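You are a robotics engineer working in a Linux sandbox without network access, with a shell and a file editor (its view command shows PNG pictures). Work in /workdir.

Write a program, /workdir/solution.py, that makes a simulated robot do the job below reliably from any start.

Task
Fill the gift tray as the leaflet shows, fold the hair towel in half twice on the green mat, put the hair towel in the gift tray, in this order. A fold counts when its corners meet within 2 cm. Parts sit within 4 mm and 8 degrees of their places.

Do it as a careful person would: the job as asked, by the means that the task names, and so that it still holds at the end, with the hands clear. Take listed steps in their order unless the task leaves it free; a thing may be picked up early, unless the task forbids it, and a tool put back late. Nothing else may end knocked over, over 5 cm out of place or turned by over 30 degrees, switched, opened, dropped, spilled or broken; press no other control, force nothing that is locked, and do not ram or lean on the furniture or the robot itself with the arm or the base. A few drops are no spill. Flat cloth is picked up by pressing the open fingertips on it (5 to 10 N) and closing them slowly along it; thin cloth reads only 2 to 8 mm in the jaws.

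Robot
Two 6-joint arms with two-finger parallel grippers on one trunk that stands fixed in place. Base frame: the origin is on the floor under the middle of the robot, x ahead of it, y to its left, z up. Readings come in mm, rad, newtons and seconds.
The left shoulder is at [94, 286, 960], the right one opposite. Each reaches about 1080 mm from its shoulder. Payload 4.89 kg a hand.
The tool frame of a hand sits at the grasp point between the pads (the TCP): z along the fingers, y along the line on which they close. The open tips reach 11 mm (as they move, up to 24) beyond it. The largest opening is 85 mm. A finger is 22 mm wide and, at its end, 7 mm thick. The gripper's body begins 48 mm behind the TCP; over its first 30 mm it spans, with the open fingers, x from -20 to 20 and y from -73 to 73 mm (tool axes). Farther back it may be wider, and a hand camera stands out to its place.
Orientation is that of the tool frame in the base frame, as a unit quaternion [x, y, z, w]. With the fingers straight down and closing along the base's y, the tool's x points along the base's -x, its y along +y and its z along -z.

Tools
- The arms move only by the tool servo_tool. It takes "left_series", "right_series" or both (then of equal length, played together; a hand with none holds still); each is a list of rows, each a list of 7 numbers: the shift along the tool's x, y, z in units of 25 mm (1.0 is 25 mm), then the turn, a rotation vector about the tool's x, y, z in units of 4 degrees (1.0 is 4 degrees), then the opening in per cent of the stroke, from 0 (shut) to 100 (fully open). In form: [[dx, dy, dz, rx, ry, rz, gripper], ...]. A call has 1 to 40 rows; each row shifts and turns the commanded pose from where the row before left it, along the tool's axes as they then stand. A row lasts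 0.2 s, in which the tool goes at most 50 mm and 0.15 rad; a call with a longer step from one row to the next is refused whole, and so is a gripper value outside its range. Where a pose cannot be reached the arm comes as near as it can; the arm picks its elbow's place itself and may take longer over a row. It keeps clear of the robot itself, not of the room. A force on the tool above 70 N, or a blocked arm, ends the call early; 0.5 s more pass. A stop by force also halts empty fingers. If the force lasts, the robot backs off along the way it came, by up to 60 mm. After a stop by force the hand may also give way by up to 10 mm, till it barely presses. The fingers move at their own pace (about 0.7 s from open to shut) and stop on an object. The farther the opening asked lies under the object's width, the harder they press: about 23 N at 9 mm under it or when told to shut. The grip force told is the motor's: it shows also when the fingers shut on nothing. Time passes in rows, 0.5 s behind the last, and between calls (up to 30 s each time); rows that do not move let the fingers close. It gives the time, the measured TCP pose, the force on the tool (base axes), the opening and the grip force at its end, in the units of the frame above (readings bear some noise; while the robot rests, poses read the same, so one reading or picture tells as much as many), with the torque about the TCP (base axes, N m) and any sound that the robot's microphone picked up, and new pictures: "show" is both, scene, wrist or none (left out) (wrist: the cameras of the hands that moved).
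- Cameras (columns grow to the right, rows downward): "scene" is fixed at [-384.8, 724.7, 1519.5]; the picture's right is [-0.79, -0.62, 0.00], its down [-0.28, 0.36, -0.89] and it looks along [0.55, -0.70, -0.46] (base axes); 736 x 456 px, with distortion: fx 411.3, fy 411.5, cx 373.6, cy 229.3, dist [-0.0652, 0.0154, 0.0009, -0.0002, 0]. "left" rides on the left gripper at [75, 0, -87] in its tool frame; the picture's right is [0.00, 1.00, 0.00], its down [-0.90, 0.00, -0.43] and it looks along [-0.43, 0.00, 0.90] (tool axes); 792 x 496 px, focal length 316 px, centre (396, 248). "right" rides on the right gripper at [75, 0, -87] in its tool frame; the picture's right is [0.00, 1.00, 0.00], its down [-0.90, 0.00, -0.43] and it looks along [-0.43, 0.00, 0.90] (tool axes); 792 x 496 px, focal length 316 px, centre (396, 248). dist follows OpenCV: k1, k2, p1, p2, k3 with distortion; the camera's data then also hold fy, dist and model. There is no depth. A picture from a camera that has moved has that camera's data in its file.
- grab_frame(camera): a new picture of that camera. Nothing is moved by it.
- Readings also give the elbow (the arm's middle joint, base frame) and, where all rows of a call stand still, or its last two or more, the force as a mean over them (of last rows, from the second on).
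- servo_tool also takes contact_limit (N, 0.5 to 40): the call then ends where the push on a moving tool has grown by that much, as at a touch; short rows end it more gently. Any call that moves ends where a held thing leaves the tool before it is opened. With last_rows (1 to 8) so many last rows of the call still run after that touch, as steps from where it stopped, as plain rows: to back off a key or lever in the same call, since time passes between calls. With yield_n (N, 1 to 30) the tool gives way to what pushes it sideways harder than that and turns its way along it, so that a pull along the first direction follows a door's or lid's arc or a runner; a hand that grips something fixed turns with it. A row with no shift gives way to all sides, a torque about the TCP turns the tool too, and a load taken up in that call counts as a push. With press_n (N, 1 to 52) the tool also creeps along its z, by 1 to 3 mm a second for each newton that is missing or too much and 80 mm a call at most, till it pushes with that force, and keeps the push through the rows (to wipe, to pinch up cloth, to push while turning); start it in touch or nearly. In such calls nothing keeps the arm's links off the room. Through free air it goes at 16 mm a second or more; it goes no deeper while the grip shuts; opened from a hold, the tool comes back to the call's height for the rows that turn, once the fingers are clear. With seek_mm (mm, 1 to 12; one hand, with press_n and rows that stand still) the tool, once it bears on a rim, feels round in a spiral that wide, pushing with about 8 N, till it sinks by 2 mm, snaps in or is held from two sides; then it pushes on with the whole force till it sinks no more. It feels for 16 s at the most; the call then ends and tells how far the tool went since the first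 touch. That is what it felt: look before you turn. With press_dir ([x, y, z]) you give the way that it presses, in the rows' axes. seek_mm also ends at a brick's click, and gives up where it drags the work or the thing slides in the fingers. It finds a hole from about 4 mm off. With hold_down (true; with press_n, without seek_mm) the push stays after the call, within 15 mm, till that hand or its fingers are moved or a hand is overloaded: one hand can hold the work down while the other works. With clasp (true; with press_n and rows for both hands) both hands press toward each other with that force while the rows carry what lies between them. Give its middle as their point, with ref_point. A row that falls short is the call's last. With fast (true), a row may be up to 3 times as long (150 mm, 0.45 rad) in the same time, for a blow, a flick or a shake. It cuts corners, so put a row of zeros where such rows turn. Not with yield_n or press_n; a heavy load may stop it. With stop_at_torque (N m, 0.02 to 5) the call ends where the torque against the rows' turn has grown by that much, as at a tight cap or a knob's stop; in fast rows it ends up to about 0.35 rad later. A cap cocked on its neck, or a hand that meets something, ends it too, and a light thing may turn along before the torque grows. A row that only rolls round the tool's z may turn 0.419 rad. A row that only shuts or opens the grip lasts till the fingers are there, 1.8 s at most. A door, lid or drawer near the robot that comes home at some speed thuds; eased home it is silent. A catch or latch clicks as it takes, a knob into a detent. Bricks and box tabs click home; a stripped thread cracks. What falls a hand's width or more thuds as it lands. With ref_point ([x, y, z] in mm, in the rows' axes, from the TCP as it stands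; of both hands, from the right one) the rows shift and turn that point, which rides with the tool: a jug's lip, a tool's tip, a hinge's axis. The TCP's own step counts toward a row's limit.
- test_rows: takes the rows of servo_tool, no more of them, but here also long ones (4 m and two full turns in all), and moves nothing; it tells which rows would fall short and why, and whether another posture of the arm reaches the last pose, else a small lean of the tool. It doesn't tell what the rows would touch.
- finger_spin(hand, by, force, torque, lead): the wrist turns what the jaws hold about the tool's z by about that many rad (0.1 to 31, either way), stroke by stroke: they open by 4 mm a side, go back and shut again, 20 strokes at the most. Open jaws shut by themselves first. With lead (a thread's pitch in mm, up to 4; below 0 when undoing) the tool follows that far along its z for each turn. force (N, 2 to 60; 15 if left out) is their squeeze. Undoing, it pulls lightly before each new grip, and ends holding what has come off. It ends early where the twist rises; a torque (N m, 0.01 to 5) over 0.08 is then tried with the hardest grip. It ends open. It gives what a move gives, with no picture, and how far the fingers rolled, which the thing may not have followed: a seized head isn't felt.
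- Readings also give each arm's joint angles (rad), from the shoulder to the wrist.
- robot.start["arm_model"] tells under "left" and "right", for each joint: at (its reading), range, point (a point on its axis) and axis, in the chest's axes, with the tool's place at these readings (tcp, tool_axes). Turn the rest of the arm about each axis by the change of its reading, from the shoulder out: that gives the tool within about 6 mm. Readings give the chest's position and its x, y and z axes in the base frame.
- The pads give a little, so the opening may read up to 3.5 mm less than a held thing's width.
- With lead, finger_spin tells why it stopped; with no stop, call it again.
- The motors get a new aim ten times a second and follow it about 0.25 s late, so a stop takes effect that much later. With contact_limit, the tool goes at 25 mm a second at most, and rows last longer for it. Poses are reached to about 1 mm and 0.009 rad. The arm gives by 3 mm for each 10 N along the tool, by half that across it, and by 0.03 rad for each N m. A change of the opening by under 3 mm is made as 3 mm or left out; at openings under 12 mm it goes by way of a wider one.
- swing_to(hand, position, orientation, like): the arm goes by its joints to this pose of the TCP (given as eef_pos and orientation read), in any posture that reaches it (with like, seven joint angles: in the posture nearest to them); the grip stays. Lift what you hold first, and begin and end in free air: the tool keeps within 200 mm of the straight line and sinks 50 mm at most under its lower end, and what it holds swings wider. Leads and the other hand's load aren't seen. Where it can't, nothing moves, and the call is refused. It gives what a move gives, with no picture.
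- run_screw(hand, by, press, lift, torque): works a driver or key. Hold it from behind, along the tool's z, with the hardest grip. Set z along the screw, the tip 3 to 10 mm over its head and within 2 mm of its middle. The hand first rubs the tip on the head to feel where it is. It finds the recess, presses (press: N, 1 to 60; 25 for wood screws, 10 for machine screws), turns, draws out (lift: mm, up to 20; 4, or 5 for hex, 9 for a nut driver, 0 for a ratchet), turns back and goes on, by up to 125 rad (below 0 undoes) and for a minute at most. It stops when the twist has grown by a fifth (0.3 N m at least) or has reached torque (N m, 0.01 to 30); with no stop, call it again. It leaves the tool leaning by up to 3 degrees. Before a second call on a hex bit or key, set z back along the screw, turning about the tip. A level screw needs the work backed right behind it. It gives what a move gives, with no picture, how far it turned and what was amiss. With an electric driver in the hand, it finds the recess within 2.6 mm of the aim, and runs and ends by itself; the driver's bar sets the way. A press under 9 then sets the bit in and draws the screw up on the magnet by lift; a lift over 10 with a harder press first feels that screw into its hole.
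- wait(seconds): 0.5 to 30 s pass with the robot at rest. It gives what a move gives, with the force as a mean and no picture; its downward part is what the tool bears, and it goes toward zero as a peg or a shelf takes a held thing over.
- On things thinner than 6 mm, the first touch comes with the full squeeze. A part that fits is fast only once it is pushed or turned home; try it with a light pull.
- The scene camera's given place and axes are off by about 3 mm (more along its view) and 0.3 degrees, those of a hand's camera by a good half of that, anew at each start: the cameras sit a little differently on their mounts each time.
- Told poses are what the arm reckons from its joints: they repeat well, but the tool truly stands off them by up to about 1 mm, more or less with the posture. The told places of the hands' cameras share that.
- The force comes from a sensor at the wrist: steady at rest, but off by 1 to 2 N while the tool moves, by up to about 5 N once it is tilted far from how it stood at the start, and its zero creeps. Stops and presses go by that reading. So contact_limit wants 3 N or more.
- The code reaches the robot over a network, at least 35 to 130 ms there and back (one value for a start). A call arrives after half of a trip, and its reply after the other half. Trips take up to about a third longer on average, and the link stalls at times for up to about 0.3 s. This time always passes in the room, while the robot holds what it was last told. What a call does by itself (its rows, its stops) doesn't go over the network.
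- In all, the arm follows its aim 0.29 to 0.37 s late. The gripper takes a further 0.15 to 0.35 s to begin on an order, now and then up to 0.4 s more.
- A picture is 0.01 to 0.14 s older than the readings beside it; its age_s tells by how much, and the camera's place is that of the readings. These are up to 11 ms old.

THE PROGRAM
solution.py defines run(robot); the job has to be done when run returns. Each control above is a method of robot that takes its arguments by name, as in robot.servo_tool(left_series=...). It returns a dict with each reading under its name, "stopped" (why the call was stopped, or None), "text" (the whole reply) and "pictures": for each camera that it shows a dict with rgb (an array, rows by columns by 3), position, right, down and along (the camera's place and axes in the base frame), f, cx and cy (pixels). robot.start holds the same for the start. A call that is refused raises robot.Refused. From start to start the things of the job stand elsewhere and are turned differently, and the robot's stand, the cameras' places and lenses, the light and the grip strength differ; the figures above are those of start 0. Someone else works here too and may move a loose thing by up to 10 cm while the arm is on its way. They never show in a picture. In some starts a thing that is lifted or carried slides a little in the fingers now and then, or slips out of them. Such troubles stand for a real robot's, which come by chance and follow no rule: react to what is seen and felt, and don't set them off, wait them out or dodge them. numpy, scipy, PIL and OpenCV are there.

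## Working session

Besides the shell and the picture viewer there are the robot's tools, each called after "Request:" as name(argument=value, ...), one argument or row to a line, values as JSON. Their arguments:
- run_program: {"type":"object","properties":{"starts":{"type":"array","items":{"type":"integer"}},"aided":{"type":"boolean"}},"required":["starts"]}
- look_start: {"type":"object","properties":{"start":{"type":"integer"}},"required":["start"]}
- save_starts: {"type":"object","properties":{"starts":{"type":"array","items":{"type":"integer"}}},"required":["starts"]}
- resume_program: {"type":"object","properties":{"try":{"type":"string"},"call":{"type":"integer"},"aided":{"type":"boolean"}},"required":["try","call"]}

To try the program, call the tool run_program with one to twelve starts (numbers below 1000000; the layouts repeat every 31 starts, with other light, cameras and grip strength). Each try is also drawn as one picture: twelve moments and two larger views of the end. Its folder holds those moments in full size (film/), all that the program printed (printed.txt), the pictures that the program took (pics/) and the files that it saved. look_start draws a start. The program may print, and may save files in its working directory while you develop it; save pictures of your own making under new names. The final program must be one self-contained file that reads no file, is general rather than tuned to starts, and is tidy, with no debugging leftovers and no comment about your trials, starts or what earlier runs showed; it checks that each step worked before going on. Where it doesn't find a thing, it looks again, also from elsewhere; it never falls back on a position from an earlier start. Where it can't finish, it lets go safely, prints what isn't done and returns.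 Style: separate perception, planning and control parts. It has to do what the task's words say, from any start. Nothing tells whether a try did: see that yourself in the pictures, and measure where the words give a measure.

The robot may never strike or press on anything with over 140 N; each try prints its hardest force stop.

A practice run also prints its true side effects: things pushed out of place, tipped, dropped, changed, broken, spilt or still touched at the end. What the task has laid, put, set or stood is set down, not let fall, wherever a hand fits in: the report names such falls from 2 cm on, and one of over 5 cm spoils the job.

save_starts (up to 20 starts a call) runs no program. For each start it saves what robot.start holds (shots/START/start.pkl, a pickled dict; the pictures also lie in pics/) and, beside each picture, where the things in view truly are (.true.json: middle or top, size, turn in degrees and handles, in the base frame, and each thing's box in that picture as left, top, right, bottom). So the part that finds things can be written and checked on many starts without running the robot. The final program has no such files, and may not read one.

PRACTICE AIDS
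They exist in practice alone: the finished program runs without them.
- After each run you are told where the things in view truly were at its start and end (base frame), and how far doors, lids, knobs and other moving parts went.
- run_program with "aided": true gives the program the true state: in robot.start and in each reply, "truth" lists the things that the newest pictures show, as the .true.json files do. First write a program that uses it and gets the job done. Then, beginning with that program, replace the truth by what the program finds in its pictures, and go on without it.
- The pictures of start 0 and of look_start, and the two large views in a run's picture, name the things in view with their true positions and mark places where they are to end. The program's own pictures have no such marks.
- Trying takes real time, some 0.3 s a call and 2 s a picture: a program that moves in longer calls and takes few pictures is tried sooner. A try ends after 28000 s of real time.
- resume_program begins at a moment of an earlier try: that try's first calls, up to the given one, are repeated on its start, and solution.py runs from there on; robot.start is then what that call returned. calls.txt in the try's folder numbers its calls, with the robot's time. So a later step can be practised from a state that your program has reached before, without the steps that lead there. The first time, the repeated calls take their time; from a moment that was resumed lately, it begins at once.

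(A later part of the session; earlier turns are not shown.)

```bash
cd /workdir && cat src/d_plan.py src/d_plan2.py
```

```text
# ================================================================ planning

ROW_TIME = 0.2
ROW_TURN = 0.14
SAFE = TABLE + 140


class Arm:
    """Closed-form kinematics of one arm in its elbow-up posture."""

    def __init__(self, model, chest):
        pts = np.array(model["point"], float) + chest
        axis = np.array(model["axis"], float)
        self.base = pts[0]
        self.limits = np.array(model["range"], float)[[0, 1, 3, 4, 5, 6]]
        self.mirror = -axis[0][2]
        side = axis[1]

        def in_plane(a, b):
            return length((b - a) - ((b - a) @ side) * side)

        self.upper = in_plane(pts[1], pts[3])
        self.fore = in_plane(pts[3], pts[4])
        self.shoulder_offset = (pts[1] - pts[0]) @ side
        self.wrist_offset = (pts[5] - pts[0]) @ side
        self.wrist = (pts[6] - pts[5]) @ axis[5] * self.mirror
        self.hand = (np.array(model["tcp"]) + chest - pts[5]) @ np.array(model["tool_axes"])[2]

    def solve(self, pose):
        """Joint angles and link points for a pose, or None where it is out of reach."""
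        z = pose.R[:, 2]
        centre = pose.p - self.hand * z
        radius = length((centre - self.base)[:2])
        if radius < 1.5 * abs(self.wrist_offset):
            return None
        azimuth = bearing(centre - self.base) - np.arcsin(self.wrist_offset / radius)
        ahead = at(heading(azimuth), 0.0)
        side = np.cross(UP, ahead)
        if abs(z @ side) > 0.95:
            return None
        neck = unit(np.cross(z, side))
        wrist = centre - self.wrist * neck - self.wrist_offset * side
        r, h = (wrist - self.base) @ ahead, wrist[2] - self.base[2]
        bend = (r * r + h * h - self.upper ** 2 - self.fore ** 2) / (2 * self.upper * self.fore)
        if abs(bend) > 1:
            return None
        bend = np.arccos(bend)
        lift = np.arctan2(r, h) - np.arctan2(self.fore * np.sin(bend), self.upper + self.fore * np.cos(bend))
        pitch = np.arctan2(neck[2], neck @ ahead)
        roll = np.arctan2(pose.R[:, 1] @ neck, -pose.R[:, 0] @ neck)
        joints = np.array([-self.mirror * azimuth, lift, bend, lift + bend + pitch,
                           np.arccos(-self.mirror * z @ side), -self.mirror * roll])
        elbow = self.base + self.upper * (np.sin(lift) * ahead + np.cos(lift) * UP)
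        return joints, dict(side=side, elbow=elbow, wrist=wrist, neck=neck, centre=centre)


class Room:
    """Tells which poses the arms reach clear of each other and of the leaflets and wall behind the mat."""

    RADII = np.array([42, 42, 42, 42, 42, 38, 25, 25, 12.0])
    GAP = 8.0
    SPARE = 4.0  # mm more that plans keep, so that small errors in carrying them out do no harm

    def __init__(self, start):
        self.arms = {h: Arm(start["arm_model"][h], np.array(start["chest position"])) for h in HANDS}
        self.mat = self.tray = None
        self.filled = False

    def body(self, hand, pose, spare=0.0):
        """Points along the forearm, wrist, gripper and camera, or None where the pose cannot be taken."""
        arm = self.arms[hand]
        joints, link = arm.solve(pose) or (None, None)
        if link is None or joints[2] < 0.17 + 0.04 * spare:
            return None
        if (np.abs(joints - arm.limits.mean(1)) + 0.05 + 0.01 * spare > np.ptp(arm.limits, axis=1) / 2).any():
            return None
        inward, nape = link["side"] * np.sign(arm.wrist_offset), link["centre"] - 100 * link["neck"]
        z = pose.R[:, 2]
        tool = pose.p + np.array([[0, 0, -140], [0, 0, -70], [0, 30, -50], [0, -30, -50], [30, 0, -100],
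                                  [75, 0, -95], [0, 0, -40], [0, 0, 10]]) @ pose.R.T
        ends = np.vstack([link["elbow"], link["wrist"], link["wrist"] - 35 * inward, link["wrist"] + 60 * inward,
                          link["wrist"], nape, nape - 35 * link["neck"], link["centre"],
                          link["centre"] - 35 * z, link["centre"] + 100 * z, tool]).reshape(-1, 2, 1, 3)
        points = ends[:, 0] + np.linspace(0, 1, 10)[:, None] * (ends[:, 1] - ends[:, 0])
        knuckles = pose.p[2] - 48 * z[2] - np.abs(pose.R[2, :2]) @ [20, 63]
        if tool[5, 2] < TABLE + 50 + spare or knuckles < TABLE + 2 + spare / 2:
            return None
        return None if (self.clearance(points) < self.RADII[:, None] - 4 + spare).any() else points

    def clearance(self, points):
        """How far points are from the leaflets, the wall and the bottles in the tray."""
        if self.mat is None:
            return np.inf
        back, height = self.mat.local(points)[..., 0], points[..., 2] - TABLE
        to_leaflet = np.maximum(0.87 * (LEAFLET_FOOT - back) + 0.49 * height, height - LEAFLET_HEIGHT)
        gaps = [to_leaflet, WALL - back]
        if self.filled:
            beside = np.abs(self.tray.moved(WELL_ROW, PARTS[1].seat).local(points)) - [20, 78]
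            gaps.append(np.linalg.norm(np.maximum(at(beside, height - 95), 0), axis=-1))
        return np.min(gaps, axis=0)

    def allows(self, poses, spare=0.0):
        bodies = [self.body(hand, pose, spare) for hand, pose in poses.items()]
        if any(body is None for body in bodies):
            return False
        if len(bodies) == 1:
            return True
        apart = np.linalg.norm(bodies[0][:, None, :, None] - bodies[1][None, :, None, :], axis=-1).min((2, 3))
        return bool((apart - self.RADII[:, None] - self.RADII).min() > self.GAP + spare)

    def allows_tracks(self, tracks, resting=None, spare=0.0):
        return all(self.allows({**(resting or {}), **dict(zip(tracks, poses))}, spare) for poses in zip(*tracks.values()))

    def allows_legs(self, *legs):
        """Whether hands can go through these sets of waypoints one after the other, with any other hand at rest."""
        ways = {h: [pose for leg in legs for pose in leg[h]] for h in legs[0]}
        resting = {h: self.rest(h) for h in HANDS if h not in ways}
        return (self.allows_tracks(ways, resting, self.SPARE)
                and self.allows_tracks(make_tracks(ways, 240.0), resting, self.SPARE))

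    def has_footing(self, grip):
        """Whether half-open fingers at a grip stand on the table, and off the tray."""
        fingers = grip.p + np.array(list(itertools.product((-12, 12), (-37, 37), (-8, 20)))) @ grip.R.T
        return not self.tray.holds(fingers, np.add(TRAY_SIZE, 6)).any() and self.mat.local(fingers)[:, 0].min() > TABLE_EDGE - 10

    def way(self, hand, start, goal):
        """Waypoints over the table that one hand can follow, turning the long way round if need be; or None."""
        rest = self.rest(hand)
        middle = start.toward(goal, 0.5).p
        turned = [Pose(p, tool_axes(side * np.pi / 2)) for p in (middle, rest.p) for side in (1, -1)]
        for stops in ([], [rest], *([pose] for pose in turned), *([a, b] for a, b in itertools.permutations([rest, *turned[2:]], 2))):
            way = overhead_way(start, *stops, goal)
            if self.allows_tracks(make_tracks({hand: way}, 240.0)):
                return way
        return None

    def route(self, starts, goals):
        """Tracks that bring hands to their goals: at once or one after the other; or None."""
        ways = {h: self.way(h, starts[h], goal) for h, goal in goals.items()}
        if None in ways.values():
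            return None
        options = [ways] + [{**ways, h: [starts[h]] * len(ways[other_hand(h)]) + ways[h]} for h in HANDS if len(ways) > 1]
        for option in options:
            tracks = make_tracks(option, 240.0)
            if self.allows_tracks(tracks, starts):
                return tracks
        return None

    def nearest(self, xy, hands=HANDS):
        return sorted(hands, key=lambda h: length(self.arms[h].base[:2] - xy))

    def outward(self, hand, xy):
        """The direction in which an arm reaches for a place."""
        return unit(xy - self.arms[hand].base[:2])

    def rest(self, hand):
        """A pose out of the other hand's way."""
        poses = [Pose(np.array([480.0, SIDE[hand] * y, TABLE + 340]), tool_axes(0.0)) for y in (460, 380, 300, 220)]
        return next((pose for pose in poses if self.allows({hand: pose}, 3 * self.SPARE)), poses[-1])


def make_tracks(ways, speed, eased=False):
    """One pose a row through each hand's waypoints, in step; `eased` starts and stops gently."""
    legs = max(len(way) for way in ways.values()) - 1
    ways = {h: list(way) + [way[-1]] * (legs + 1 - len(way)) for h, way in ways.items()}
    rows = np.array([max(max(length(w[k + 1].p - w[k].p) / (speed * ROW_TIME), w[k].angle_to(w[k + 1]) / ROW_TURN)
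                         for w in ways.values()) for k in range(legs)])
    if eased:
        pace = np.convolve(np.ones(max(1, int(np.ceil(rows.sum())))), np.hanning(6)[1:-1])
        times = np.cumsum(pace) / pace.sum() * rows.sum()
    else:
        rows = np.ceil(rows - 1e-3)
        times = np.arange(max(1, rows.sum())) + 1
    stations = np.interp(times, np.r_[0, np.cumsum(rows + 1e-9)], np.arange(legs + 1))
    stations = [(min(int(s), legs - 1), s) for s in stations]
    return {h: [way[k].toward(way[k + 1], s - k) for k, s in stations] for h, way in ways.items()}


def overhead_way(start, *goals):
    """Up, across above everything that stands on the table, and down."""
    return [start] + [pose.raised(max(pose.p[2], SAFE)) for pose in (start, *goals)] + [goals[-1]]


def viewpoint(target, height, yaw, toward, slant, lead):
    """The pose whose camera sees a point from a height, slanting `toward` it and `lead` off the fingers' line."""
    axes = swing(toward, slant) @ tool_axes(yaw, -lead)
    return Pose(at(target - toward * height * np.tan(slant), TABLE + height) - axes @ CAMERA, axes)


def finger_room(xy, yaw, opening, obstacles):
    """How far the open fingers at a place stay from the other parts."""
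    gaps = [25.0]
    for u, v in np.abs(Frame(xy, yaw).local(np.reshape(obstacles, (-1, 2)))):
        gaps.append(np.hypot(max(u - 12, 0), max(v - opening / 2 - 22, 0)) - BOTTLE_RADIUS)
    return min(gaps)


# Openings in mm with which a pinch takes the top layer of two, a single layer, and both layers of two.
NIP, PINCH, GRASP = 24.0, 47.0, 52.0


def finger_depth(axes, opening):
    """How far the lowest corner of the fingertips is under the grasp point."""
    return float(np.abs(axes[2]) @ [11, opening / 2 + 7, FINGER_TIP])


def fingertips(xy, height, axes, opening=4.0):
    """The pose that has the fingertips over a point, their lowest corner at a height above the table."""
    return Pose(at(xy - FINGER_TIP * axes[:2, 2], TABLE + height + finger_depth(axes, opening)), axes)


def drawn_back(pose, distance, rise):
    """A pose that is higher and farther back from where the leaning fingers point."""
    return pose.shifted(at(-distance * unit(pose.R[:2, 2]), rise))


def pressed(grip):
    """The lowest pose to which a hand may go when it feels for the cloth."""
    return grip.raised(MAT_TOP + finger_depth(grip.R, PINCH) - 6)


def descents(grips):
    return {h: [grip.raised(SAFE), pressed(grip)] for h, grip in grips.items()}


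def plan_place(mat):
    """The place for the open towel: across the robot, on the mat, and as near to the middle of the reach as it can be.

    Where that is across the mat as well, it lies between the table's front edge and the leaflet.
    """
    square = mat if abs(wrap(mat.yaw)) < 55 * DEG else mat.moved(16, 0).facing([1.0, 0.0], np.pi / 2)
    extent = np.abs(mat.facing(square.u, np.pi / 2).local(mat.corners(MAT_SIZE))).max(0)
    slack = np.maximum(extent - [TOWEL_WIDTH / 2, TOWEL_LENGTH / 2 + 6], 0)
    return square.moved(*np.clip(square.local([793.0, 0.0]), -slack, [slack[0], 0]))


@dataclass
class Spreading:
    """A hand's part in lifting the towel by two corners and trailing it on to a place, away (1) or back (-1)."""
    hand: str
    grip: Pose
    axes: np.ndarray
    place: Frame
    sense: float

    def way(self, half):
        """Where the towel is stretched, where the trailing starts, and the trailing itself."""
        profile = [(-50 * self.sense, 320), (-176, 252), (-150, 236), (-94, 198), (88, 25), (114, 10)]
        return [fingertips(self.place.point(self.sense * u, SIDE[self.hand] * half), height, self.axes)
                for u, height in profile]

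    def legs(self, half):
        """The whole way, from above the grip, for hands that start twice `half` apart."""
        above = self.grip.raised(SAFE)
        return [above, pressed(self.grip), above, *self.way(half)[:2], self.way(half)[0], *self.way(195)]


def corner_pairs(cloth, place, held, missed):
    """Pairs of the outline's tips, left one first, those likeliest to span an uppermost long edge first."""
    def doubt(pair):
        left, right = pair
        blunt = sum(max(corner.angle / DEG - 105, 0) for corner in pair)
        again = sum(length(left.tip - a) < 90 and length(right.tip - b) < 90 for a, b in held[-3:])
        misses = sum(length(corner.tip - xy) < 50 for corner in pair for xy in missed)
        striped = max(cloth.stripe_between(left.tip, right.tip) - 0.4, 0) / 0.6
        return (abs(length(left.tip - right.tip) - TOWEL_LENGTH) + 2.5 * blunt + 100 * misses
                - 90 * striped + again * (200 - 150 * striped))

    pairs = itertools.combinations(sorted(cloth.tips(), key=lambda corner: -place.local(corner.tip)[1]), 2)
    return sorted(((left, right) for left, right in pairs if length(left.tip - right.tip) > 150), key=doubt)


def spreadings(room, place, sense, hand, corner, partner):
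    """A hand's workable ways to take a corner, the best first: upright and shutting along the edge to be held."""
    along, across = sorted(corner.edges, key=lambda edge: -edge @ (partner.tip - corner.tip))
    inward = unit(along + unit(along + across) * (1.3 if corner.angle > 70 * DEG else 9))
    spots = corner.tip + np.outer([31, 42, 55, 70], inward)
    spot = spots[np.argmax(room.mat.local(spots)[:, 0] > TABLE_EDGE + 16)]
    lining_up = wrap(place.yaw - SIDE[hand] * np.pi / 2 - bearing(along))
    half = min(length(corner.tip - partner.tip) / 2 - 28, 160)
    failures = collections.Counter()
    turns = itertools.product((0, 20, -20, 45, -45, 70, -70, 90), (0, 14, -14, 26, -26, 38, -38, -48), (0, 180))
    for twist, tilt, about in sorted(turns, key=lambda t: abs(t[0]) + abs(t[1]) + t[2] / 20):
        yaw = bearing(along) + (SIDE[hand] * 90 + twist + about) * DEG
        grip = fingertips(spot, 2, tool_axes(yaw, tilt * DEG), PINCH)
        if not (failures[twist, about] < 2 and room.has_footing(grip)
                and room.allows_tracks(descents({hand: grip}), spare=room.SPARE)):
            continue
        for lean, aside in itertools.product((20, 32, 44, 54), (0, 25, -25, 55, 80)):
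            axes = swing(heading(place.yaw + SIDE[hand] * aside * DEG), lean * DEG) @ tool_axes(yaw + lining_up)
            spreading = Spreading(hand, grip, axes, place, sense)
            if room.allows_legs({hand: spreading.legs(half)}):
                yield spreading
                break
        else:
            failures[twist, about] += 1


def plan_opening(room, place, pairs):
    """Both hands' parts for the first pair of corners that can be lifted, and half their distance at the start.

    The held edge is laid down on the side where it was picked up, or else it would stay turned over as a flap.
    """
    for left, right in pairs:
        side = np.sign(leftward(right.tip - left.tip) @ (left.outward + right.outward))
        for sense in (side, -side):
            options = [itertools.islice(spreadings(room, place, sense, *choice), 5)
                       for choice in (("left", left, right), ("right", right, left))]
            for both in itertools.product(*options):
                half = min(length(both[0].grip.p - both[1].grip.p) / 2, 160)
                if room.allows_legs({spreading.hand: spreading.legs(half) for spreading in both}):
                    return both, half
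    return None


def lengthwise_ways(room, sheet, strip, hand):
    """A hand's workable ways from the middle of a short edge up, and down again to leave a strip; the easiest first."""
    start = sheet.frame.facing(unit(strip.u - [0.5, 0]) if abs(strip.u @ sheet.frame.u) < 0.5 else strip.u)
    across, along = start.local((sheet.corners[2:] if hand == "left" else sheet.corners[:2]).mean(0))
    side = np.sign(along)
    slack = side * np.clip((TOWEL_LENGTH - sheet.sides[2:].mean()) / 2, 0, 6)
    swivel, top = wrap(strip.yaw - start.yaw), strip.point(114, 0)
    turning = [(Frame(start.o + share * (top - start.o), start.yaw + share * swivel), 170, 16 + 9 * share, 0)
               for share in np.arange(0, 1, 12 * DEG / abs(swivel))] if abs(swivel) > DEG else []
    laying = [(strip.moved(u, 0), height, roll, 0) for u, height, roll in
              ((114, 148, 25), (65, 121, 30), (28, 86, 38), (-34, 23, 48), (-54, 5.5, 50))]
    path = [(start, 7, 0, 1), (start.moved(5, 0), 97, 14, 0.45), *turning, *laying]
    options = itertools.product((1.0, 0.8, 0.6, 0.4), range(-32, 25, 8), range(-40, 41, 8), (0, 180))
    for awkward, share, first, last, about in sorted(
            (60 * (1 - share) + abs(first - 5) + abs(last - first) / 4 + abs(last - 5) / 2 + about / 60, share, first, last, about)
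            for share, first, last, about in options):
        def pose(frame, height, roll, skew):
            yaw = frame.yaw + (skew * TUNE['skew'] - side * 90) * DEG
            tilt = np.interp(roll, (14, 25 if turning else 38), (first, last)) * DEG
            axes = swing(frame.u, share * roll * DEG) @ swing(heading(yaw), tilt) @ tool_axes(yaw + about * DEG)
            return fingertips(frame.point(across + 11 - 6 * share, along - 24 * side + slack * (roll > 0)), height, axes)

        if all(room.allows({hand: pose(*path[k])}, room.SPARE) for k in (0, -1, -5)):
            way = [pose(*stage) for stage in path]
            if room.has_footing(way[0]) and room.allows_legs(descents({hand: way[0]}), {hand: way + [drawn_back(way[-1], 45, 84)]}):
                yield awkward, way, (share, first, last, about)


def strip_places(room, sheet):
    """Where the towel may be laid when folded once, on the mat and with its left end toward the tray; the best first."""
    if sheet.frame.u @ room.mat.u > 0.7:
        strips = [sheet.frame.moved(u, v) for u in range(-65, 86, 25) for v in (0, -26 - room.mat.local(sheet.frame.o)[1])]
    else:
        strips = [room.mat.moved(u, v) for u in range(49, 98, 16) for v in (20, 28, 36)]
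    places = []
    for strip in strips:
        corners = strip.corners((TOWEL_WIDTH / 2 + 16, TOWEL_LENGTH + 6))
        sequel = room.mat.holds(strip.o, np.subtract(MAT_SIZE, TOWEL_WIDTH / 2 + 4)) and plan_crosswise_fold(room, Sheet(corners))
        if sequel:
            places.append((2 * sequel.awkward + abs(room.tray.local(strip.o)[0] - BAY) / 8 + abs(sheet.frame.local(strip.o)[1]) / 20, strip))
    return sorted(places, key=lambda place: place[0])


def plan_lengthwise_fold(room, sheet):
    """Both hands' ways and the frame of the strip that they leave, or None."""
    best = (np.inf, None)
    for trouble, strip in strip_places(room, sheet)[:12]:
        options = [itertools.islice(lengthwise_ways(room, sheet, strip, hand), 3) for hand in HANDS]
        for left, right in itertools.product(*options) if trouble < best[0] else []:
            ways, awkward = {"left": left[1], "right": right[1]}, trouble + left[0] + right[0]
            if awkward < best[0] and room.allows_legs(descents({h: way[0] for h, way in ways.items()}), ways):
                best = (awkward, (ways, strip)); dbg = (*room.mat.local(strip.o).round().astype(int).tolist(), round(wrap(strip.yaw - sheet.frame.yaw) / DEG), left[2], right[2])
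    if best[1]: note(' F1', str(dbg).replace(' ', ''), end='')
    return best[1]


@dataclass
class Carry:
    """A hand's grip near the strip's left end, the arc to its right end, the opening there and the stroke over it."""
    hand: str
    grip: Pose
    arc: list
    release: list
    stroke: list
    awkward: float

    OPENINGS = (20, 34, 46, 50, 50)


def plan_crosswise_fold(room, strip):
    """The least awkward way to carry one end of the strip over to the other, or None."""
    left, right = strip.corners[2], strip.corners[1]
    frame = Frame(left, bearing(left - right) - np.pi / 2)
    options = itertools.product((0, 12, -12, 22, 32), (0, 12, 22, 32), (0, 12, 24, 34))
    options = sorted((abs(first) + abs(last - first) + roll / 4, first, last, roll) for first, last, roll in options)
    for (awkward, first, last, roll), hand, about in itertools.product(options, room.nearest(strip.frame.o), (0, np.pi)):
        def tips(origin, v, height, tilt, roll, opening):
            axes = swing(-frame.v, roll * DEG) @ swing(frame.u, tilt * DEG) @ tool_axes(frame.yaw + about)
            return fingertips(origin - 34 * frame.u + v * frame.v, height, axes, opening)

        grip = tips(left, -TUNE['reach'], 11, first, 0, GRASP)
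        release = [tips(right, TUNE['short'] - gone, TUNE['high'], last, roll / 3, opening)
                   for gone, opening in zip((0, 0, 5, 12, 18, 20), (10, *Carry.OPENINGS))]
        stroke = [tips(right, v, height, last, roll, 50) for v, height in ((0, TUNE['high']), (-8, 75))]
        if not (room.has_footing(grip) and room.allows_tracks({hand: [pressed(grip), *stroke]})):
            continue
        arc = [grip.toward(release[0], (1 - np.cos(a)) / 2).shifted(130 * np.sin(a) * UP) for a in np.linspace(0, np.pi, 13)[1:]]
        if room.allows_legs(descents({hand: grip}), {hand: arc + release + stroke + [stroke[-1].raised(SAFE)]}):
            note_f2[:] = [hand[0], first, last, roll]
            return Carry(hand, grip, arc, release[1:], stroke, awkward)
    return None


def spatula(yaw, roll, tilt=0.0):
    """Fingers that shut along a heading and point back along it by `roll`, so that one lies under the other."""
    return swing(heading(yaw), -roll * DEG) @ tool_axes(yaw - np.pi / 2, tilt * DEG)


def towing(spine, tray, first, tilt):
    """Ways that tow the folded towel by its spine: up to the tray's side, over its wall, down in the bay, and away."""
    gate = tray.point(BAY, -185)
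    run = length(gate - spine.o)
    handles = [spine.o, spine.point(0, 0.1 * run), gate - 0.4 * run * tray.v + 0.12 * ((gate - spine.o) @ tray.u) * tray.u, gate]
    approach, tail, cross, z = [], spine.point(0, -120), TUNE['cross'], TUNE['z']
    for share in np.linspace(0, 1, 11)[1:]:
        head = np.array([(1 - share) ** 3, 3 * share * (1 - share) ** 2, 3 * share ** 2 * (1 - share), share ** 3]) @ handles
        tail = head - 120 * unit(head - tail)
        rise = max(0.0, 2 * share - 1)
        approach.append(Pose(at(head, TABLE + 50 + (z - 50) * rise),
                             spatula(bearing(head - tail), 45 + (cross - 45) * rise, np.interp(share, (0, 0.5), (first, tilt)))))
    along = tray.yaw + np.pi / 2
    over = [Pose(at(tray.point(BAY, v), TABLE + z), spatula(along, cross, tilt)) for v in (-100, 100)]
    down, *out = (Pose(at(tray.point(BAY, v), TRAY_FLOOR + height), spatula(along, 35, tilt / 2))
                  for v, height in ((88, 38), (103, 68), (113, 135)))
    return approach, over, [down], out


def plan_stowing(room, packet, tray):
    """A hand, its pose just before the folded towel's spine, and the ways that tow it into the bay."""
    spine = Frame(packet.corners[2:].mean(0), packet.frame.yaw)
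    for first, tilt, hand in itertools.product((0, 10), (0, 10, 20, 30), HANDS):
        ready = Pose(at(spine.point(0, TUNE['gap']), MAT_TOP + 42), spatula(spine.yaw + np.pi / 2, 45, first))
        ways = towing(spine, tray, first, tilt)
        if room.allows_legs(descents({hand: ready}), *({hand: way} for way in ways)):
            return hand, ready, ways
    return None


def plan_slide(room, start, goal):
    """A hand, and the poses between which its spread fingers push the cloth from one frame to another."""
    for tilt, hand, about in itertools.product((0, 15, 30), room.nearest((start.o + goal.o) / 2), (0, 180)):
        axes = tool_axes(start.yaw + about * DEG, (-1) ** (about > 0) * tilt * DEG)
        first = Pose(at(start.o, TABLE + 75), axes)
        last = Pose(at(goal.o, TABLE + 75), turn(UP, wrap(goal.yaw - start.yaw)) @ axes)
        if room.allows_legs(descents({hand: first}), {hand: [pressed(last), last.raised(SAFE)]}):
            return hand, first, last
    raise Setback("the towel is out of reach")


def plan_laying_back(room, hand, start, place):
    """A way on which one hand trails the towel that hangs from it on to the mat; failing that, straight down."""
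    end, facing = SIDE[hand], bearing(-start.R[:, 0])
    for lean, turned in itertools.product((0, 20, 35, 50), (0, 45, -45, 90, -90, 180)):
        axes = swing(room.outward(hand, place.o), lean * DEG) @ tool_axes(facing + turned * DEG)
        way = [start.raised(max(start.p[2], TABLE + 300)),
               fingertips(place.point(-90, 30 * end), 300, axes), fingertips(place.point(110, 30 * end), 25, axes)]
        for way in (way, way[1:]):
            if room.allows_tracks(make_tracks({hand: [start, *way]}, 240.0), {other_hand(hand): room.rest(other_hand(hand))}):
                return way
    return [start.raised(TABLE + 70)]
```

```bash
cd /workdir && cat src/e_control.py src/g_towel.py src/h_run.py dev/note.py dev/x2.py
```

```text
# ================================================================= control

class Hands:
    """Turns poses in the base frame into servo rows and keeps the latest readings."""

    GIVE = 0.3  # mm that the arm yields along the tool for each newton

    def __init__(self, robot, room):
        self.robot, self.room = robot, room
        self.reply = robot.start
        self.aim = {h: self.pose(h) for h in HANDS}
        self.jaws = {h: min(self.opening(h), STROKE) for h in HANDS}
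        self.camera_error = {h: np.zeros(3) for h in HANDS}
        self.gains = {}

    def pose(self, hand):
        return Pose(np.array(self.reply[hand + "_eef_pos"], float),
                    Rotation.from_quat(self.reply[hand + "_orientation"]).as_matrix())

    def opening(self, hand):
        return float(self.reply[hand + "_opening"])

    def force(self, hand):
        return np.array(self.reply[hand + "_wrist_force"], float)

    def view(self, hand):
        picture = grab(self, hand)["pictures"][hand]
        settings = picture, self.opening(hand), self.pose(hand).R @ self.camera_error[hand]
        if self.gains.get(hand) is None and self.room.mat is not None:
            self.gains[hand] = white_balance(View(*settings), self.room.mat)
        return View(*settings, self.gains.get(hand))

    def rows(self, hand, poses, openings):
        rows, now = [], self.aim[hand]
        for pose, opening in zip(poses, openings):
            shift = now.R.T @ (pose.p - now.p) / 25.0
            spin = Rotation.from_matrix(now.R.T @ pose.R).as_rotvec(degrees=True) / 4.0
            rows.append([float(v) for v in (*shift, *spin, np.clip(opening / STROKE * 100, 0, 100))])
            now = pose
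        return rows

    def play(self, tracks, jaws=None, **options):
        """Run the tracks, with one opening or one for each row in `jaws`; False if they were stopped."""
        if not self.room.allows_tracks(tracks, self.aim):
            raise Setback("the arms cannot take that way")
        count = len(next(iter(tracks.values())))
        jaws = {h: np.broadcast_to((jaws or {}).get(h, self.jaws[h]), count) for h in tracks}
        for first in range(0, count, 40):
            part = slice(first, first + 40)
            series = {h + "_series": self.rows(h, tracks[h][part], jaws[h][part]) for h in tracks}
            self.reply = self.robot.servo_tool(**series, **options)
            for hand in tracks:
                aim, now = tracks[hand][part][-1], self.pose(hand)
                if "press_n" in options:
                    aim = now.shifted(-self.GIVE * options["press_n"] * UP)
                elif self.reply["stopped"] or length(aim.p - now.p) > 2.5 or aim.angle_to(now) > 0.02:
                    aim = now
                self.aim[hand], self.jaws[hand] = aim, float(jaws[hand][part][-1])
            if self.reply["stopped"]:
                return False
        return True

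    def tracks(self, ways, speed, eased=False):
        return make_tracks({h: [self.aim[h], *way] for h, way in ways.items()}, speed, eased)

    def move(self, ways, speed=240.0, jaws=None, eased=False, **options):
        """Go through each hand's waypoints; anything that stops the hands on the way is a setback."""
        if not self.play(self.tracks(ways, speed, eased), jaws, **options):
            raise Setback(self.reply["stopped"])

    def feel(self, hand, goal, limit, speed=25.0):
        """Go toward a pose till the hand meets something; True if it did."""
        return not self.play(self.tracks({hand: [goal]}, speed), contact_limit=limit)

    def set_jaws(self, openings, rows=1, rest=2):
        """Change the openings over so many rows, with the hands at rest."""
        jaws = {h: np.r_[np.linspace(self.jaws[h], v, rows + 1)[1:], [v] * rest] for h, v in openings.items()}
        return self.play({h: [self.aim[h]] * (rows + rest) for h in openings}, jaws)

    def travel(self, choices, jaws=None):
        """Go to the first of the given sets of goals that can be reached, with any other hand out of the way."""
        room = self.room
        rests = {h: room.rest(h) for h in HANDS}
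        idle = {h: rest for h, rest in rests.items() if length(self.aim[h].p - rest.p) > 5}
        for goals in choices:
            if not room.allows({**rests, **goals}, room.SPARE / 2):
                continue
            legs = [room.route(self.aim, {**idle, **goals})]
            if None in legs:
                legs = [room.route(self.aim, rests), room.route(rests, goals)]
            if None not in legs:
                if not all(self.play(tracks, jaws) for tracks in legs):
                    raise Setback(self.reply["stopped"])
                return goals
        raise Setback("no way to get there")

    def withdraw(self, hand):
        """Rise from the table and, where there is a way, go to rest."""
        now = self.aim[hand]
        for rise in (SAFE - now.p[2]) * UP - np.outer([0, 30, 60], at(self.room.outward(hand, now.p[:2]), 0.0)):
            tracks = self.tracks({hand: [now.shifted(rise)]}, 100)
            if rise[2] > 0 and self.room.allows_tracks(tracks, self.aim):
                self.play(tracks)
                break
        tracks = self.room.route(self.aim, {hand: self.room.rest(hand)})
        if tracks:
            self.play(tracks)

    def look(self, target, height, yaws, hands=HANDS, slants=(0, 10, 20, 30, 40), lead=12.0, jaws=None):
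        """A view of a point on the table, as straight from above as the arms allow."""
        choices = [{h: viewpoint(target, height, yaw, toward, slant * DEG, lead * DEG)}
                   for slant in slants for h in self.room.nearest(target, hands) for yaw in yaws
                   for toward in (heading(yaw), self.room.outward(h, target))]
        hand, = self.travel(choices, jaws)
        return self.view(hand)

    def calibrate(self, hand, spot, height):
        """Find the camera's offset on its mount: it changes sides when the hand turns round under it."""
        ahead = bearing(spot - self.room.arms[hand].base[:2])
        views, axes = [], []
        for side in (1, -1):
            yaws = ahead + side * np.array([90, 70, 110]) * DEG
            views.append(self.look(spot, height, yaws, [hand], slants=[0], lead=0.0))
            axes.append(self.pose(hand).R[:2, :2])
        shift = view_shift(*views, Frame(spot, ahead), 0.4 * height)
        if shift is not None:
            self.camera_error[hand][:2] += np.linalg.solve(axes[0] - axes[1], shift)

    def pinch(self, hand, lean):
        """Press the open fingers on the cloth and shut them, the one toward `lean` staying put; True if they hold."""
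        start, opening = self.aim[hand], self.jaws[hand]
        jaws = np.r_[np.linspace(opening, 0, 11)[1:], 0, 0]
        shut = opening - np.maximum(np.r_[opening, jaws[:-1]], 10)
        self.play({hand: [start.shifted(at(lean, 0.0) * gone / 2) for gone in shut]}, {hand: jaws},
                  press_n=7, press_dir=[float(v) for v in -start.R[2]])
        return self.holds_cloth(hand) and self.opening(hand) > 2.8

    def holds_cloth(self, hand):
        return self.jaws[hand] == 0 and 1.2 < self.opening(hand) < 19


class Folder:
    """Spreads the towel, folds it twice and tows it into the tray, going by what it looks like after each step."""

    LOOK_HEIGHT = 450.0
    # The towel's width and length after no, one and two folds, and by how much each may be off.
    SHAPES = (((TOWEL_WIDTH, TOWEL_LENGTH), (13, 24)),
              ((TOWEL_WIDTH / 2 + 6, TOWEL_LENGTH + 5), (10, 20)),
              ((TOWEL_WIDTH / 2 + 7, TOWEL_LENGTH / 2 + 9), (14, 14)))

    def __init__(self, hands, bench):
        self.hands, self.bench, self.room = hands, bench, hands.room
        self.place = plan_place(self.room.mat)
        self.watcher = self.room.nearest(self.place.o)[0]
        self.expected, self.away = self.room.mat.o, self.place.u
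        self.held, self.missed = [], []
        self.share = 0.0
        self.folds = 0

    def calibrate(self):
        corners = self.room.mat.corners(np.array(MAT_SIZE) - 120)
        spot = min(corners, key=lambda xy: length(xy - self.room.arms[self.watcher].base[:2]))
        self.hands.calibrate(self.watcher, spot, self.LOOK_HEIGHT)

    def inspect(self):
        """The towel's outline, from more than one place where a first view does not hold all of it."""
        hands, views, target = self.hands, [], self.expected
        for attempt in range(4):
            views.append(hands.look(target, self.LOOK_HEIGHT + 20 * attempt, [bearing(self.away)], [self.watcher],
                                    slants=(10, 17, 24, 32, 40), lead=10.0, jaws=dict.fromkeys(HANDS, 0.0)))
            if any(hands.holds_cloth(h) for h in HANDS):
                raise Setback("the towel hangs from the fingers")
            cloth = Cloth(views, self.room.mat, MAT_TOP + 4, lambda xy: ~self.room.tray.holds(xy, np.add(TRAY_SIZE, 10)))
            if cloth.found and cloth.hidden.mean() < 0.01:
                break
            target = cloth.outline[cloth.hidden].mean(0) if cloth.found else self.room.mat.point(0, 150 * (-1) ** attempt)
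        if not cloth.found:
            raise Setback("the towel is not to be seen")
        self.expected = cloth.centre
        return cloth

    def step(self):
        """Do what the towel's present shape calls for, or spread it anew; the last step leaves it in the tray."""
        cloth = self.inspect()
        sheet = cloth.sheet(self.away)
        note_cloth(self, cloth, sheet)
        actions = self.fold_lengthwise, self.fold_crosswise, self.stow
        for folds in range(min(self.folds, 2) + 1):
            if sheet and sheet.measures(*self.SHAPES[folds]) and actions[folds](sheet):
                self.folds = folds + 1
                return
        self.folds = 0
        self.open_out(cloth)

    def take(self, grips, height, openings, lean=(0.0, 0.0)):
        """Pinch the cloth at each grip, feeling for it from a height; each opening is tried in turn."""
        hands = self.hands
        hands.travel([{h: grip.shifted(height * UP) for h, grip in grips.items()}], dict.fromkeys(grips, openings[0]))
        for hand, grip in grips.items():
            hands.feel(hand, pressed(grip), 4)
        for hand, grip in grips.items():
            further = list(openings[1:])
            while not hands.pinch(hand, lean):
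                note_held(self, f'MISS {hand[0]} {hands.opening(hand)}')
                if not further:
                    self.missed.append(grip.p[:2])
                    raise Setback("the fingers did not get hold of the towel")
                hands.set_jaws({hand: NIP}, rest=1)
                hands.move({hand: [grip.raised(hands.aim[hand].p[2] + 20)]}, 100)
                hands.set_jaws({hand: further.pop(0)}, rest=1)
                hands.feel(hand, pressed(grip), 4)
        self.missed = []

    def carry(self, ways, speed):
        """Move hands that hold the towel, and see that they still do."""
        self.hands.move(ways, speed, eased=True)
        if not all(self.hands.holds_cloth(hand) for hand in ways):
            raise Setback("the towel slipped from the fingers")

    def slide(self, start, goal):
        """Push the towel over the mat with two fingertips."""
        hands = self.hands
        hand, first, last = plan_slide(self.room, start, goal)
        hands.travel([{hand: first}], {hand: 70})
        note_held(self, f'slide {hand[0]} {start.local(goal.o).round()} {wrap(goal.yaw - start.yaw) / DEG:.0f}')
        hands.feel(hand, pressed(first), 3)
        hands.move({hand: [last.raised(hands.aim[hand].p[2])]}, 70, eased=True,
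                   press_n=3, press_dir=[float(v) for v in -first.R[2]])
        hands.move({hand: [hands.aim[hand].raised(SAFE)]}, 120)
        self.expected = goal.o

    def open_out(self, cloth):
        """Lift the towel by two corners, stretch the cloth between them and trail it on to the mat."""
        hands, place = self.hands, self.place
        pairs = corner_pairs(cloth, place, self.held, self.missed)
        astray = length(cloth.centre - place.o) > 40
        plan = plan_opening(self.room, place, pairs[:1] if astray else pairs[:5])
        if plan is None:
            return self.slide(Frame(cloth.centre, place.yaw), place.moved(0, 0, 0 if astray else 30 * DEG))
        both, half = plan

        def ways(half, part):
            return {spreading.hand: spreading.way(half)[part] for spreading in both}

        share = cloth.area / (TOWEL_WIDTH * TOWEL_LENGTH)
        doubled = share < 0.66 and share < self.share + 0.06
        self.take({spreading.hand: spreading.grip for spreading in both}, 45, (NIP, PINCH) if doubled else (PINCH, GRASP))
        self.share = 0.0 if doubled else share
        note('nip' * doubled, end='')
        note_open(self, both)
        self.carry({spreading.hand: [spreading.grip.raised(SAFE)] for spreading in both}, 150)
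        self.carry(ways(half, np.s_[:1]), 150)
        widest = 195 if min(hands.opening(h) for h in HANDS) > 3.6 else 176
        hands.play(hands.tracks(ways(widest, np.s_[:1]), 12), contact_limit=3.5)
        tips = [hands.pose(h).p + FINGER_TIP * hands.pose(h).R[:, 2] for h in HANDS]
        half = min(length(tips[0] - tips[1]) / 2 - 2, widest)
        note_held(self, f'half {half:.0f}')
        self.carry(ways(half, np.s_[1:2]), 150)
        hands.move(ways(half, np.s_[2:]), 130, eased=True)
        self.held.append([spreading.way(half)[-1].p[:2] for spreading in both])
        self.expected, self.away = place.o, place.u
        hands.set_jaws(dict.fromkeys(HANDS, 30), rest=1)
        hands.move({h: [drawn_back(hands.aim[h], 20, 90)] for h in HANDS}, 150)

    def fold_lengthwise(self, sheet):
        """Lift the towel by its long middle line, so that the halves hang together, and lay them down."""
        hands = self.hands
        plan = plan_lengthwise_fold(self.room, sheet)
        if plan is None:
            return False
        ways, strip = plan
        self.take({h: way[0] for h, way in ways.items()}, 14, (PINCH, GRASP))
        self.held, self.share = [strip.point(np.array([-60, -60]), np.array([190, -190]))] * 2, 1.0
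        note_held(self, 'f1')
        self.carry({h: way[1:-4] for h, way in ways.items()}, 120)
        self.carry({h: way[-4:] for h, way in ways.items()}, 120)
        self.expected, self.away = strip.o, strip.u
        hands.set_jaws({h: max(16, 2.75 * hands.opening(h) + 3) for h in HANDS}, rest=1)
        hands.move({h: [drawn_back(hands.aim[h], 35, 14)] for h in HANDS}, 100)
        hands.move({h: [drawn_back(hands.aim[h], 10, 70)] for h in HANDS}, 100, dict.fromkeys(HANDS, 36))
        return True

    def fold_crosswise(self, strip):
        """Carry the left end of the strip over to the right one, let go and stroke its hem forward."""
        hands = self.hands
        plan = plan_crosswise_fold(self.room, strip)
        if plan is None:
            return False
        hand = plan.hand
        self.held, self.share = [], 1.0
        self.take({hand: plan.grip}, 14, [GRASP], -strip.frame.v)
        note_held(self, f'f2 {note_f2}')
        self.carry({hand: plan.arc}, 130)
        hands.play({hand: plan.release}, {hand: plan.OPENINGS})
        hands.move({hand: plan.stroke}, 80)
        self.expected = strip.frame.point(0, -TOWEL_LENGTH / 4)
        return True

    def stow(self, packet):
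        """Take the folded towel by its spine and tow it over the tray's wall into the bay."""
        hands, opening, onward = self.hands, 42.0, packet.frame.v
        self.bench.look_at_tray()
        tray = self.room.tray
        plan = plan_stowing(self.room, packet, tray)
        if plan is None:
            return False
        hand, ready, ways = plan
        hands.travel([{hand: ready}], {hand: opening})
        hands.feel(hand, ready.shifted(-16 * UP), 3, 20)
        hands.move({hand: [hands.aim[hand].shifted(at(-28 * onward, 1))]}, 60)
        jaws = np.r_[np.linspace(opening, 0, 7)[1:], 0, 0, 0]
        shut = opening - np.maximum(np.r_[opening, jaws[:-1]], 12)
        hands.play({hand: [hands.aim[hand].shifted(at(-0.354 * gone * onward, -0.27 * gone)) for gone in shut]}, {hand: jaws})
        note_held(self, f'spine {hand[0]}')
        if hands.opening(hand) < 4:
            raise Setback("the fingers did not get hold of the folded towel")
        for way, speed in zip(ways, (100, 100, 60)):
            self.carry({hand: way}, speed)
            note_rel(self, hand)
        end = hands.aim[hand]
        hands.play({hand: [end.shifted(rise * UP) for rise in (0, 2, 4, 4)]}, {hand: [20, 24, 24, 24]})
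        hands.move({hand: ways[-1]}, 100)
        self.expected = tray.point(BAY, 0)
        return True

    def lay_back(self):
        """After a setback: trail what is still held on to the mat, let go and rise."""
        hands = self.hands
        for hand in sorted(HANDS, key=lambda h: (hands.holds_cloth(h), hands.aim[h].p[2])):
            if hands.holds_cloth(hand) and hands.aim[hand].p[2] > TABLE + 70 and not hands.holds_cloth(other_hand(hand)):
                hands.move({hand: plan_laying_back(self.room, hand, hands.aim[hand], self.place)}, 130, eased=True)
                self.expected = self.place.o
            hands.set_jaws({hand: max(hands.jaws[hand], 35)})
            hands.withdraw(hand)


def retry(hands, times, step):
    """Run a step till it works; between tries the hands let go and rise."""
    for left in reversed(range(times)):
        try:
            return step()
        except Setback as setback:
            note('SETBACK', setback)
            let_go(hands)
            if not left:
                raise


def let_go(hands):
    for hand in HANDS:
        if hands.aim[hand].p[2] < SAFE:
            hands.set_jaws({hand: hands.opening(hand) + 12})
            hands.move({hand: [hands.aim[hand].raised(SAFE)]}, 100)


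def run(robot):
    hands = Hands(robot, Room(robot.start))
    bench = Bench(hands)
    bench.survey()
    Filler(hands, bench).fill()
TUNE = dict(skew=18, reach=38.5, short=91, high=34, gap=20, cross=0, z=95)
note_f2 = []
LOG = []
def note(*a, **k): print(*a, **k)
def truth_corners(f):
    t = [t for t in f.hands.dbg.get('truth') or [] if 'towel' in t['name']]
    return np.array(t[0]['own_corners']) if t else None
def rel(c, frame):
    q = frame.local(c); return q, round(max(length(a - b) for a in q for b in q))
def note_cloth(f, cloth, sheet):
    c = truth_corners(f); s = f"t{f.hands.reply['time']:.0f} a{cloth.area / 272 / 415:.2f} {getattr(cloth, 'dbg', '')} {sheet.sides.round().astype(int).tolist() if sheet else ''}"
    if c is not None and sheet:
        q, S = rel(c, sheet.frame); k = sheet.frame.local(sheet.corners)
        if sheet.sides[2] < 300: q = q[np.argsort(c[:, 2])]; s += f' S{S} {(q - k[1]).round().astype(int).tolist()}'
        elif sheet.sides[0] < 200: q = q[np.argsort(c[:, 2] + 100 * (q[:, 1] > 0))]; s += f' {(q - k[[1, 1, 2, 2]]).round().astype(int).tolist()}'
        else: s += f' {[(q[np.linalg.norm(q - p, axis=1).argmin()] - p).round().astype(int).tolist() for p in k]}'
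    print(s.replace(', ', ','))
def note_held(f, tag): print(' ', tag, [f.hands.opening(h) for h in HANDS if f.hands.jaws[h] == 0 and f.hands.opening(h) > 0.5], end=';')
def note_rel(f, hand): pass
def grab(hands, hand):
    hands.dbg = hands.robot.grab_frame(camera=hand); return hands.dbg
def note_open(f, both):
    c = truth_corners(f); k = [] if c is None else [(int(np.linalg.norm(c[:, :2] - b.grip.p[:2], axis=1).argmin()), int(np.linalg.norm(c[:, :2] - b.grip.p[:2], axis=1).min())) for b in both]
    note_held(f, f"open{both[0].sense:+.0f} {k}".replace(', ', ','))
def note_fail(*a): pass
def closeup(f, xy, yaws, hs, height):
    try: f.hands.look(xy, height, yaws, hs, slants=(0, 10, 20, 30), lead=8.0, jaws=dict.fromkeys(HANDS, 0.0))
    except Setback as e: print('no closeup', e)
    import pickle; CLOSE.append((f.folds, f.hands.dbg['pictures'], truth_corners(f), f.hands.camera_error, f.hands.gains, {h: f.hands.pose(h).R for h in HANDS}, vars(f.room.mat), vars(f.room.tray), getattr(f, 'last', None)))
    pickle.dump(CLOSE, open('close.pkl', 'wb'))
CLOSE = []
def run(robot):
    hands = Hands(robot, Room(robot.start)); bench = Bench(hands); bench.survey()
    if FILL:
        try: Filler(hands, bench).fill()
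        except Setback as e: print('GAVE UP', e)
        hands.room.filled = True
    f = Folder(hands, bench); f.calibrate()
    def wrap_(fn, k):
        def g(sheet):
            closeup(f, sheet.frame.o, [sheet.frame.yaw], [f.watcher], 310 if k == 1 else 250); f.last = sheet.corners
            return fn(sheet)
        return g
    f.fold_crosswise, f.stow = wrap_(f.fold_crosswise, 1), wrap_(f.stow, 2)
    bad = 0
    for k in range(STEPS):
        try:
            if hands.reply['time'] > TMAX or bad > 3: break
            f.step()
            if f.folds == 3:
                t = hands.room.tray; closeup(f, t.point(BAY, 0), t.yaw + np.array([0, 2, 1, -1]) * 90 * DEG, HANDS, 270)
                c = truth_corners(f); q, S = rel(c[np.argsort(c[:, 2])], t.moved(BAY, 0)); print('TRAY S', S, q.round().astype(int).tolist())
                break
        except Setback as e:
            print('SETBACK', str(e)[:90]); bad += 1
            try: f.lay_back()
            except Setback as e: print('LAYBACK', e); break
```

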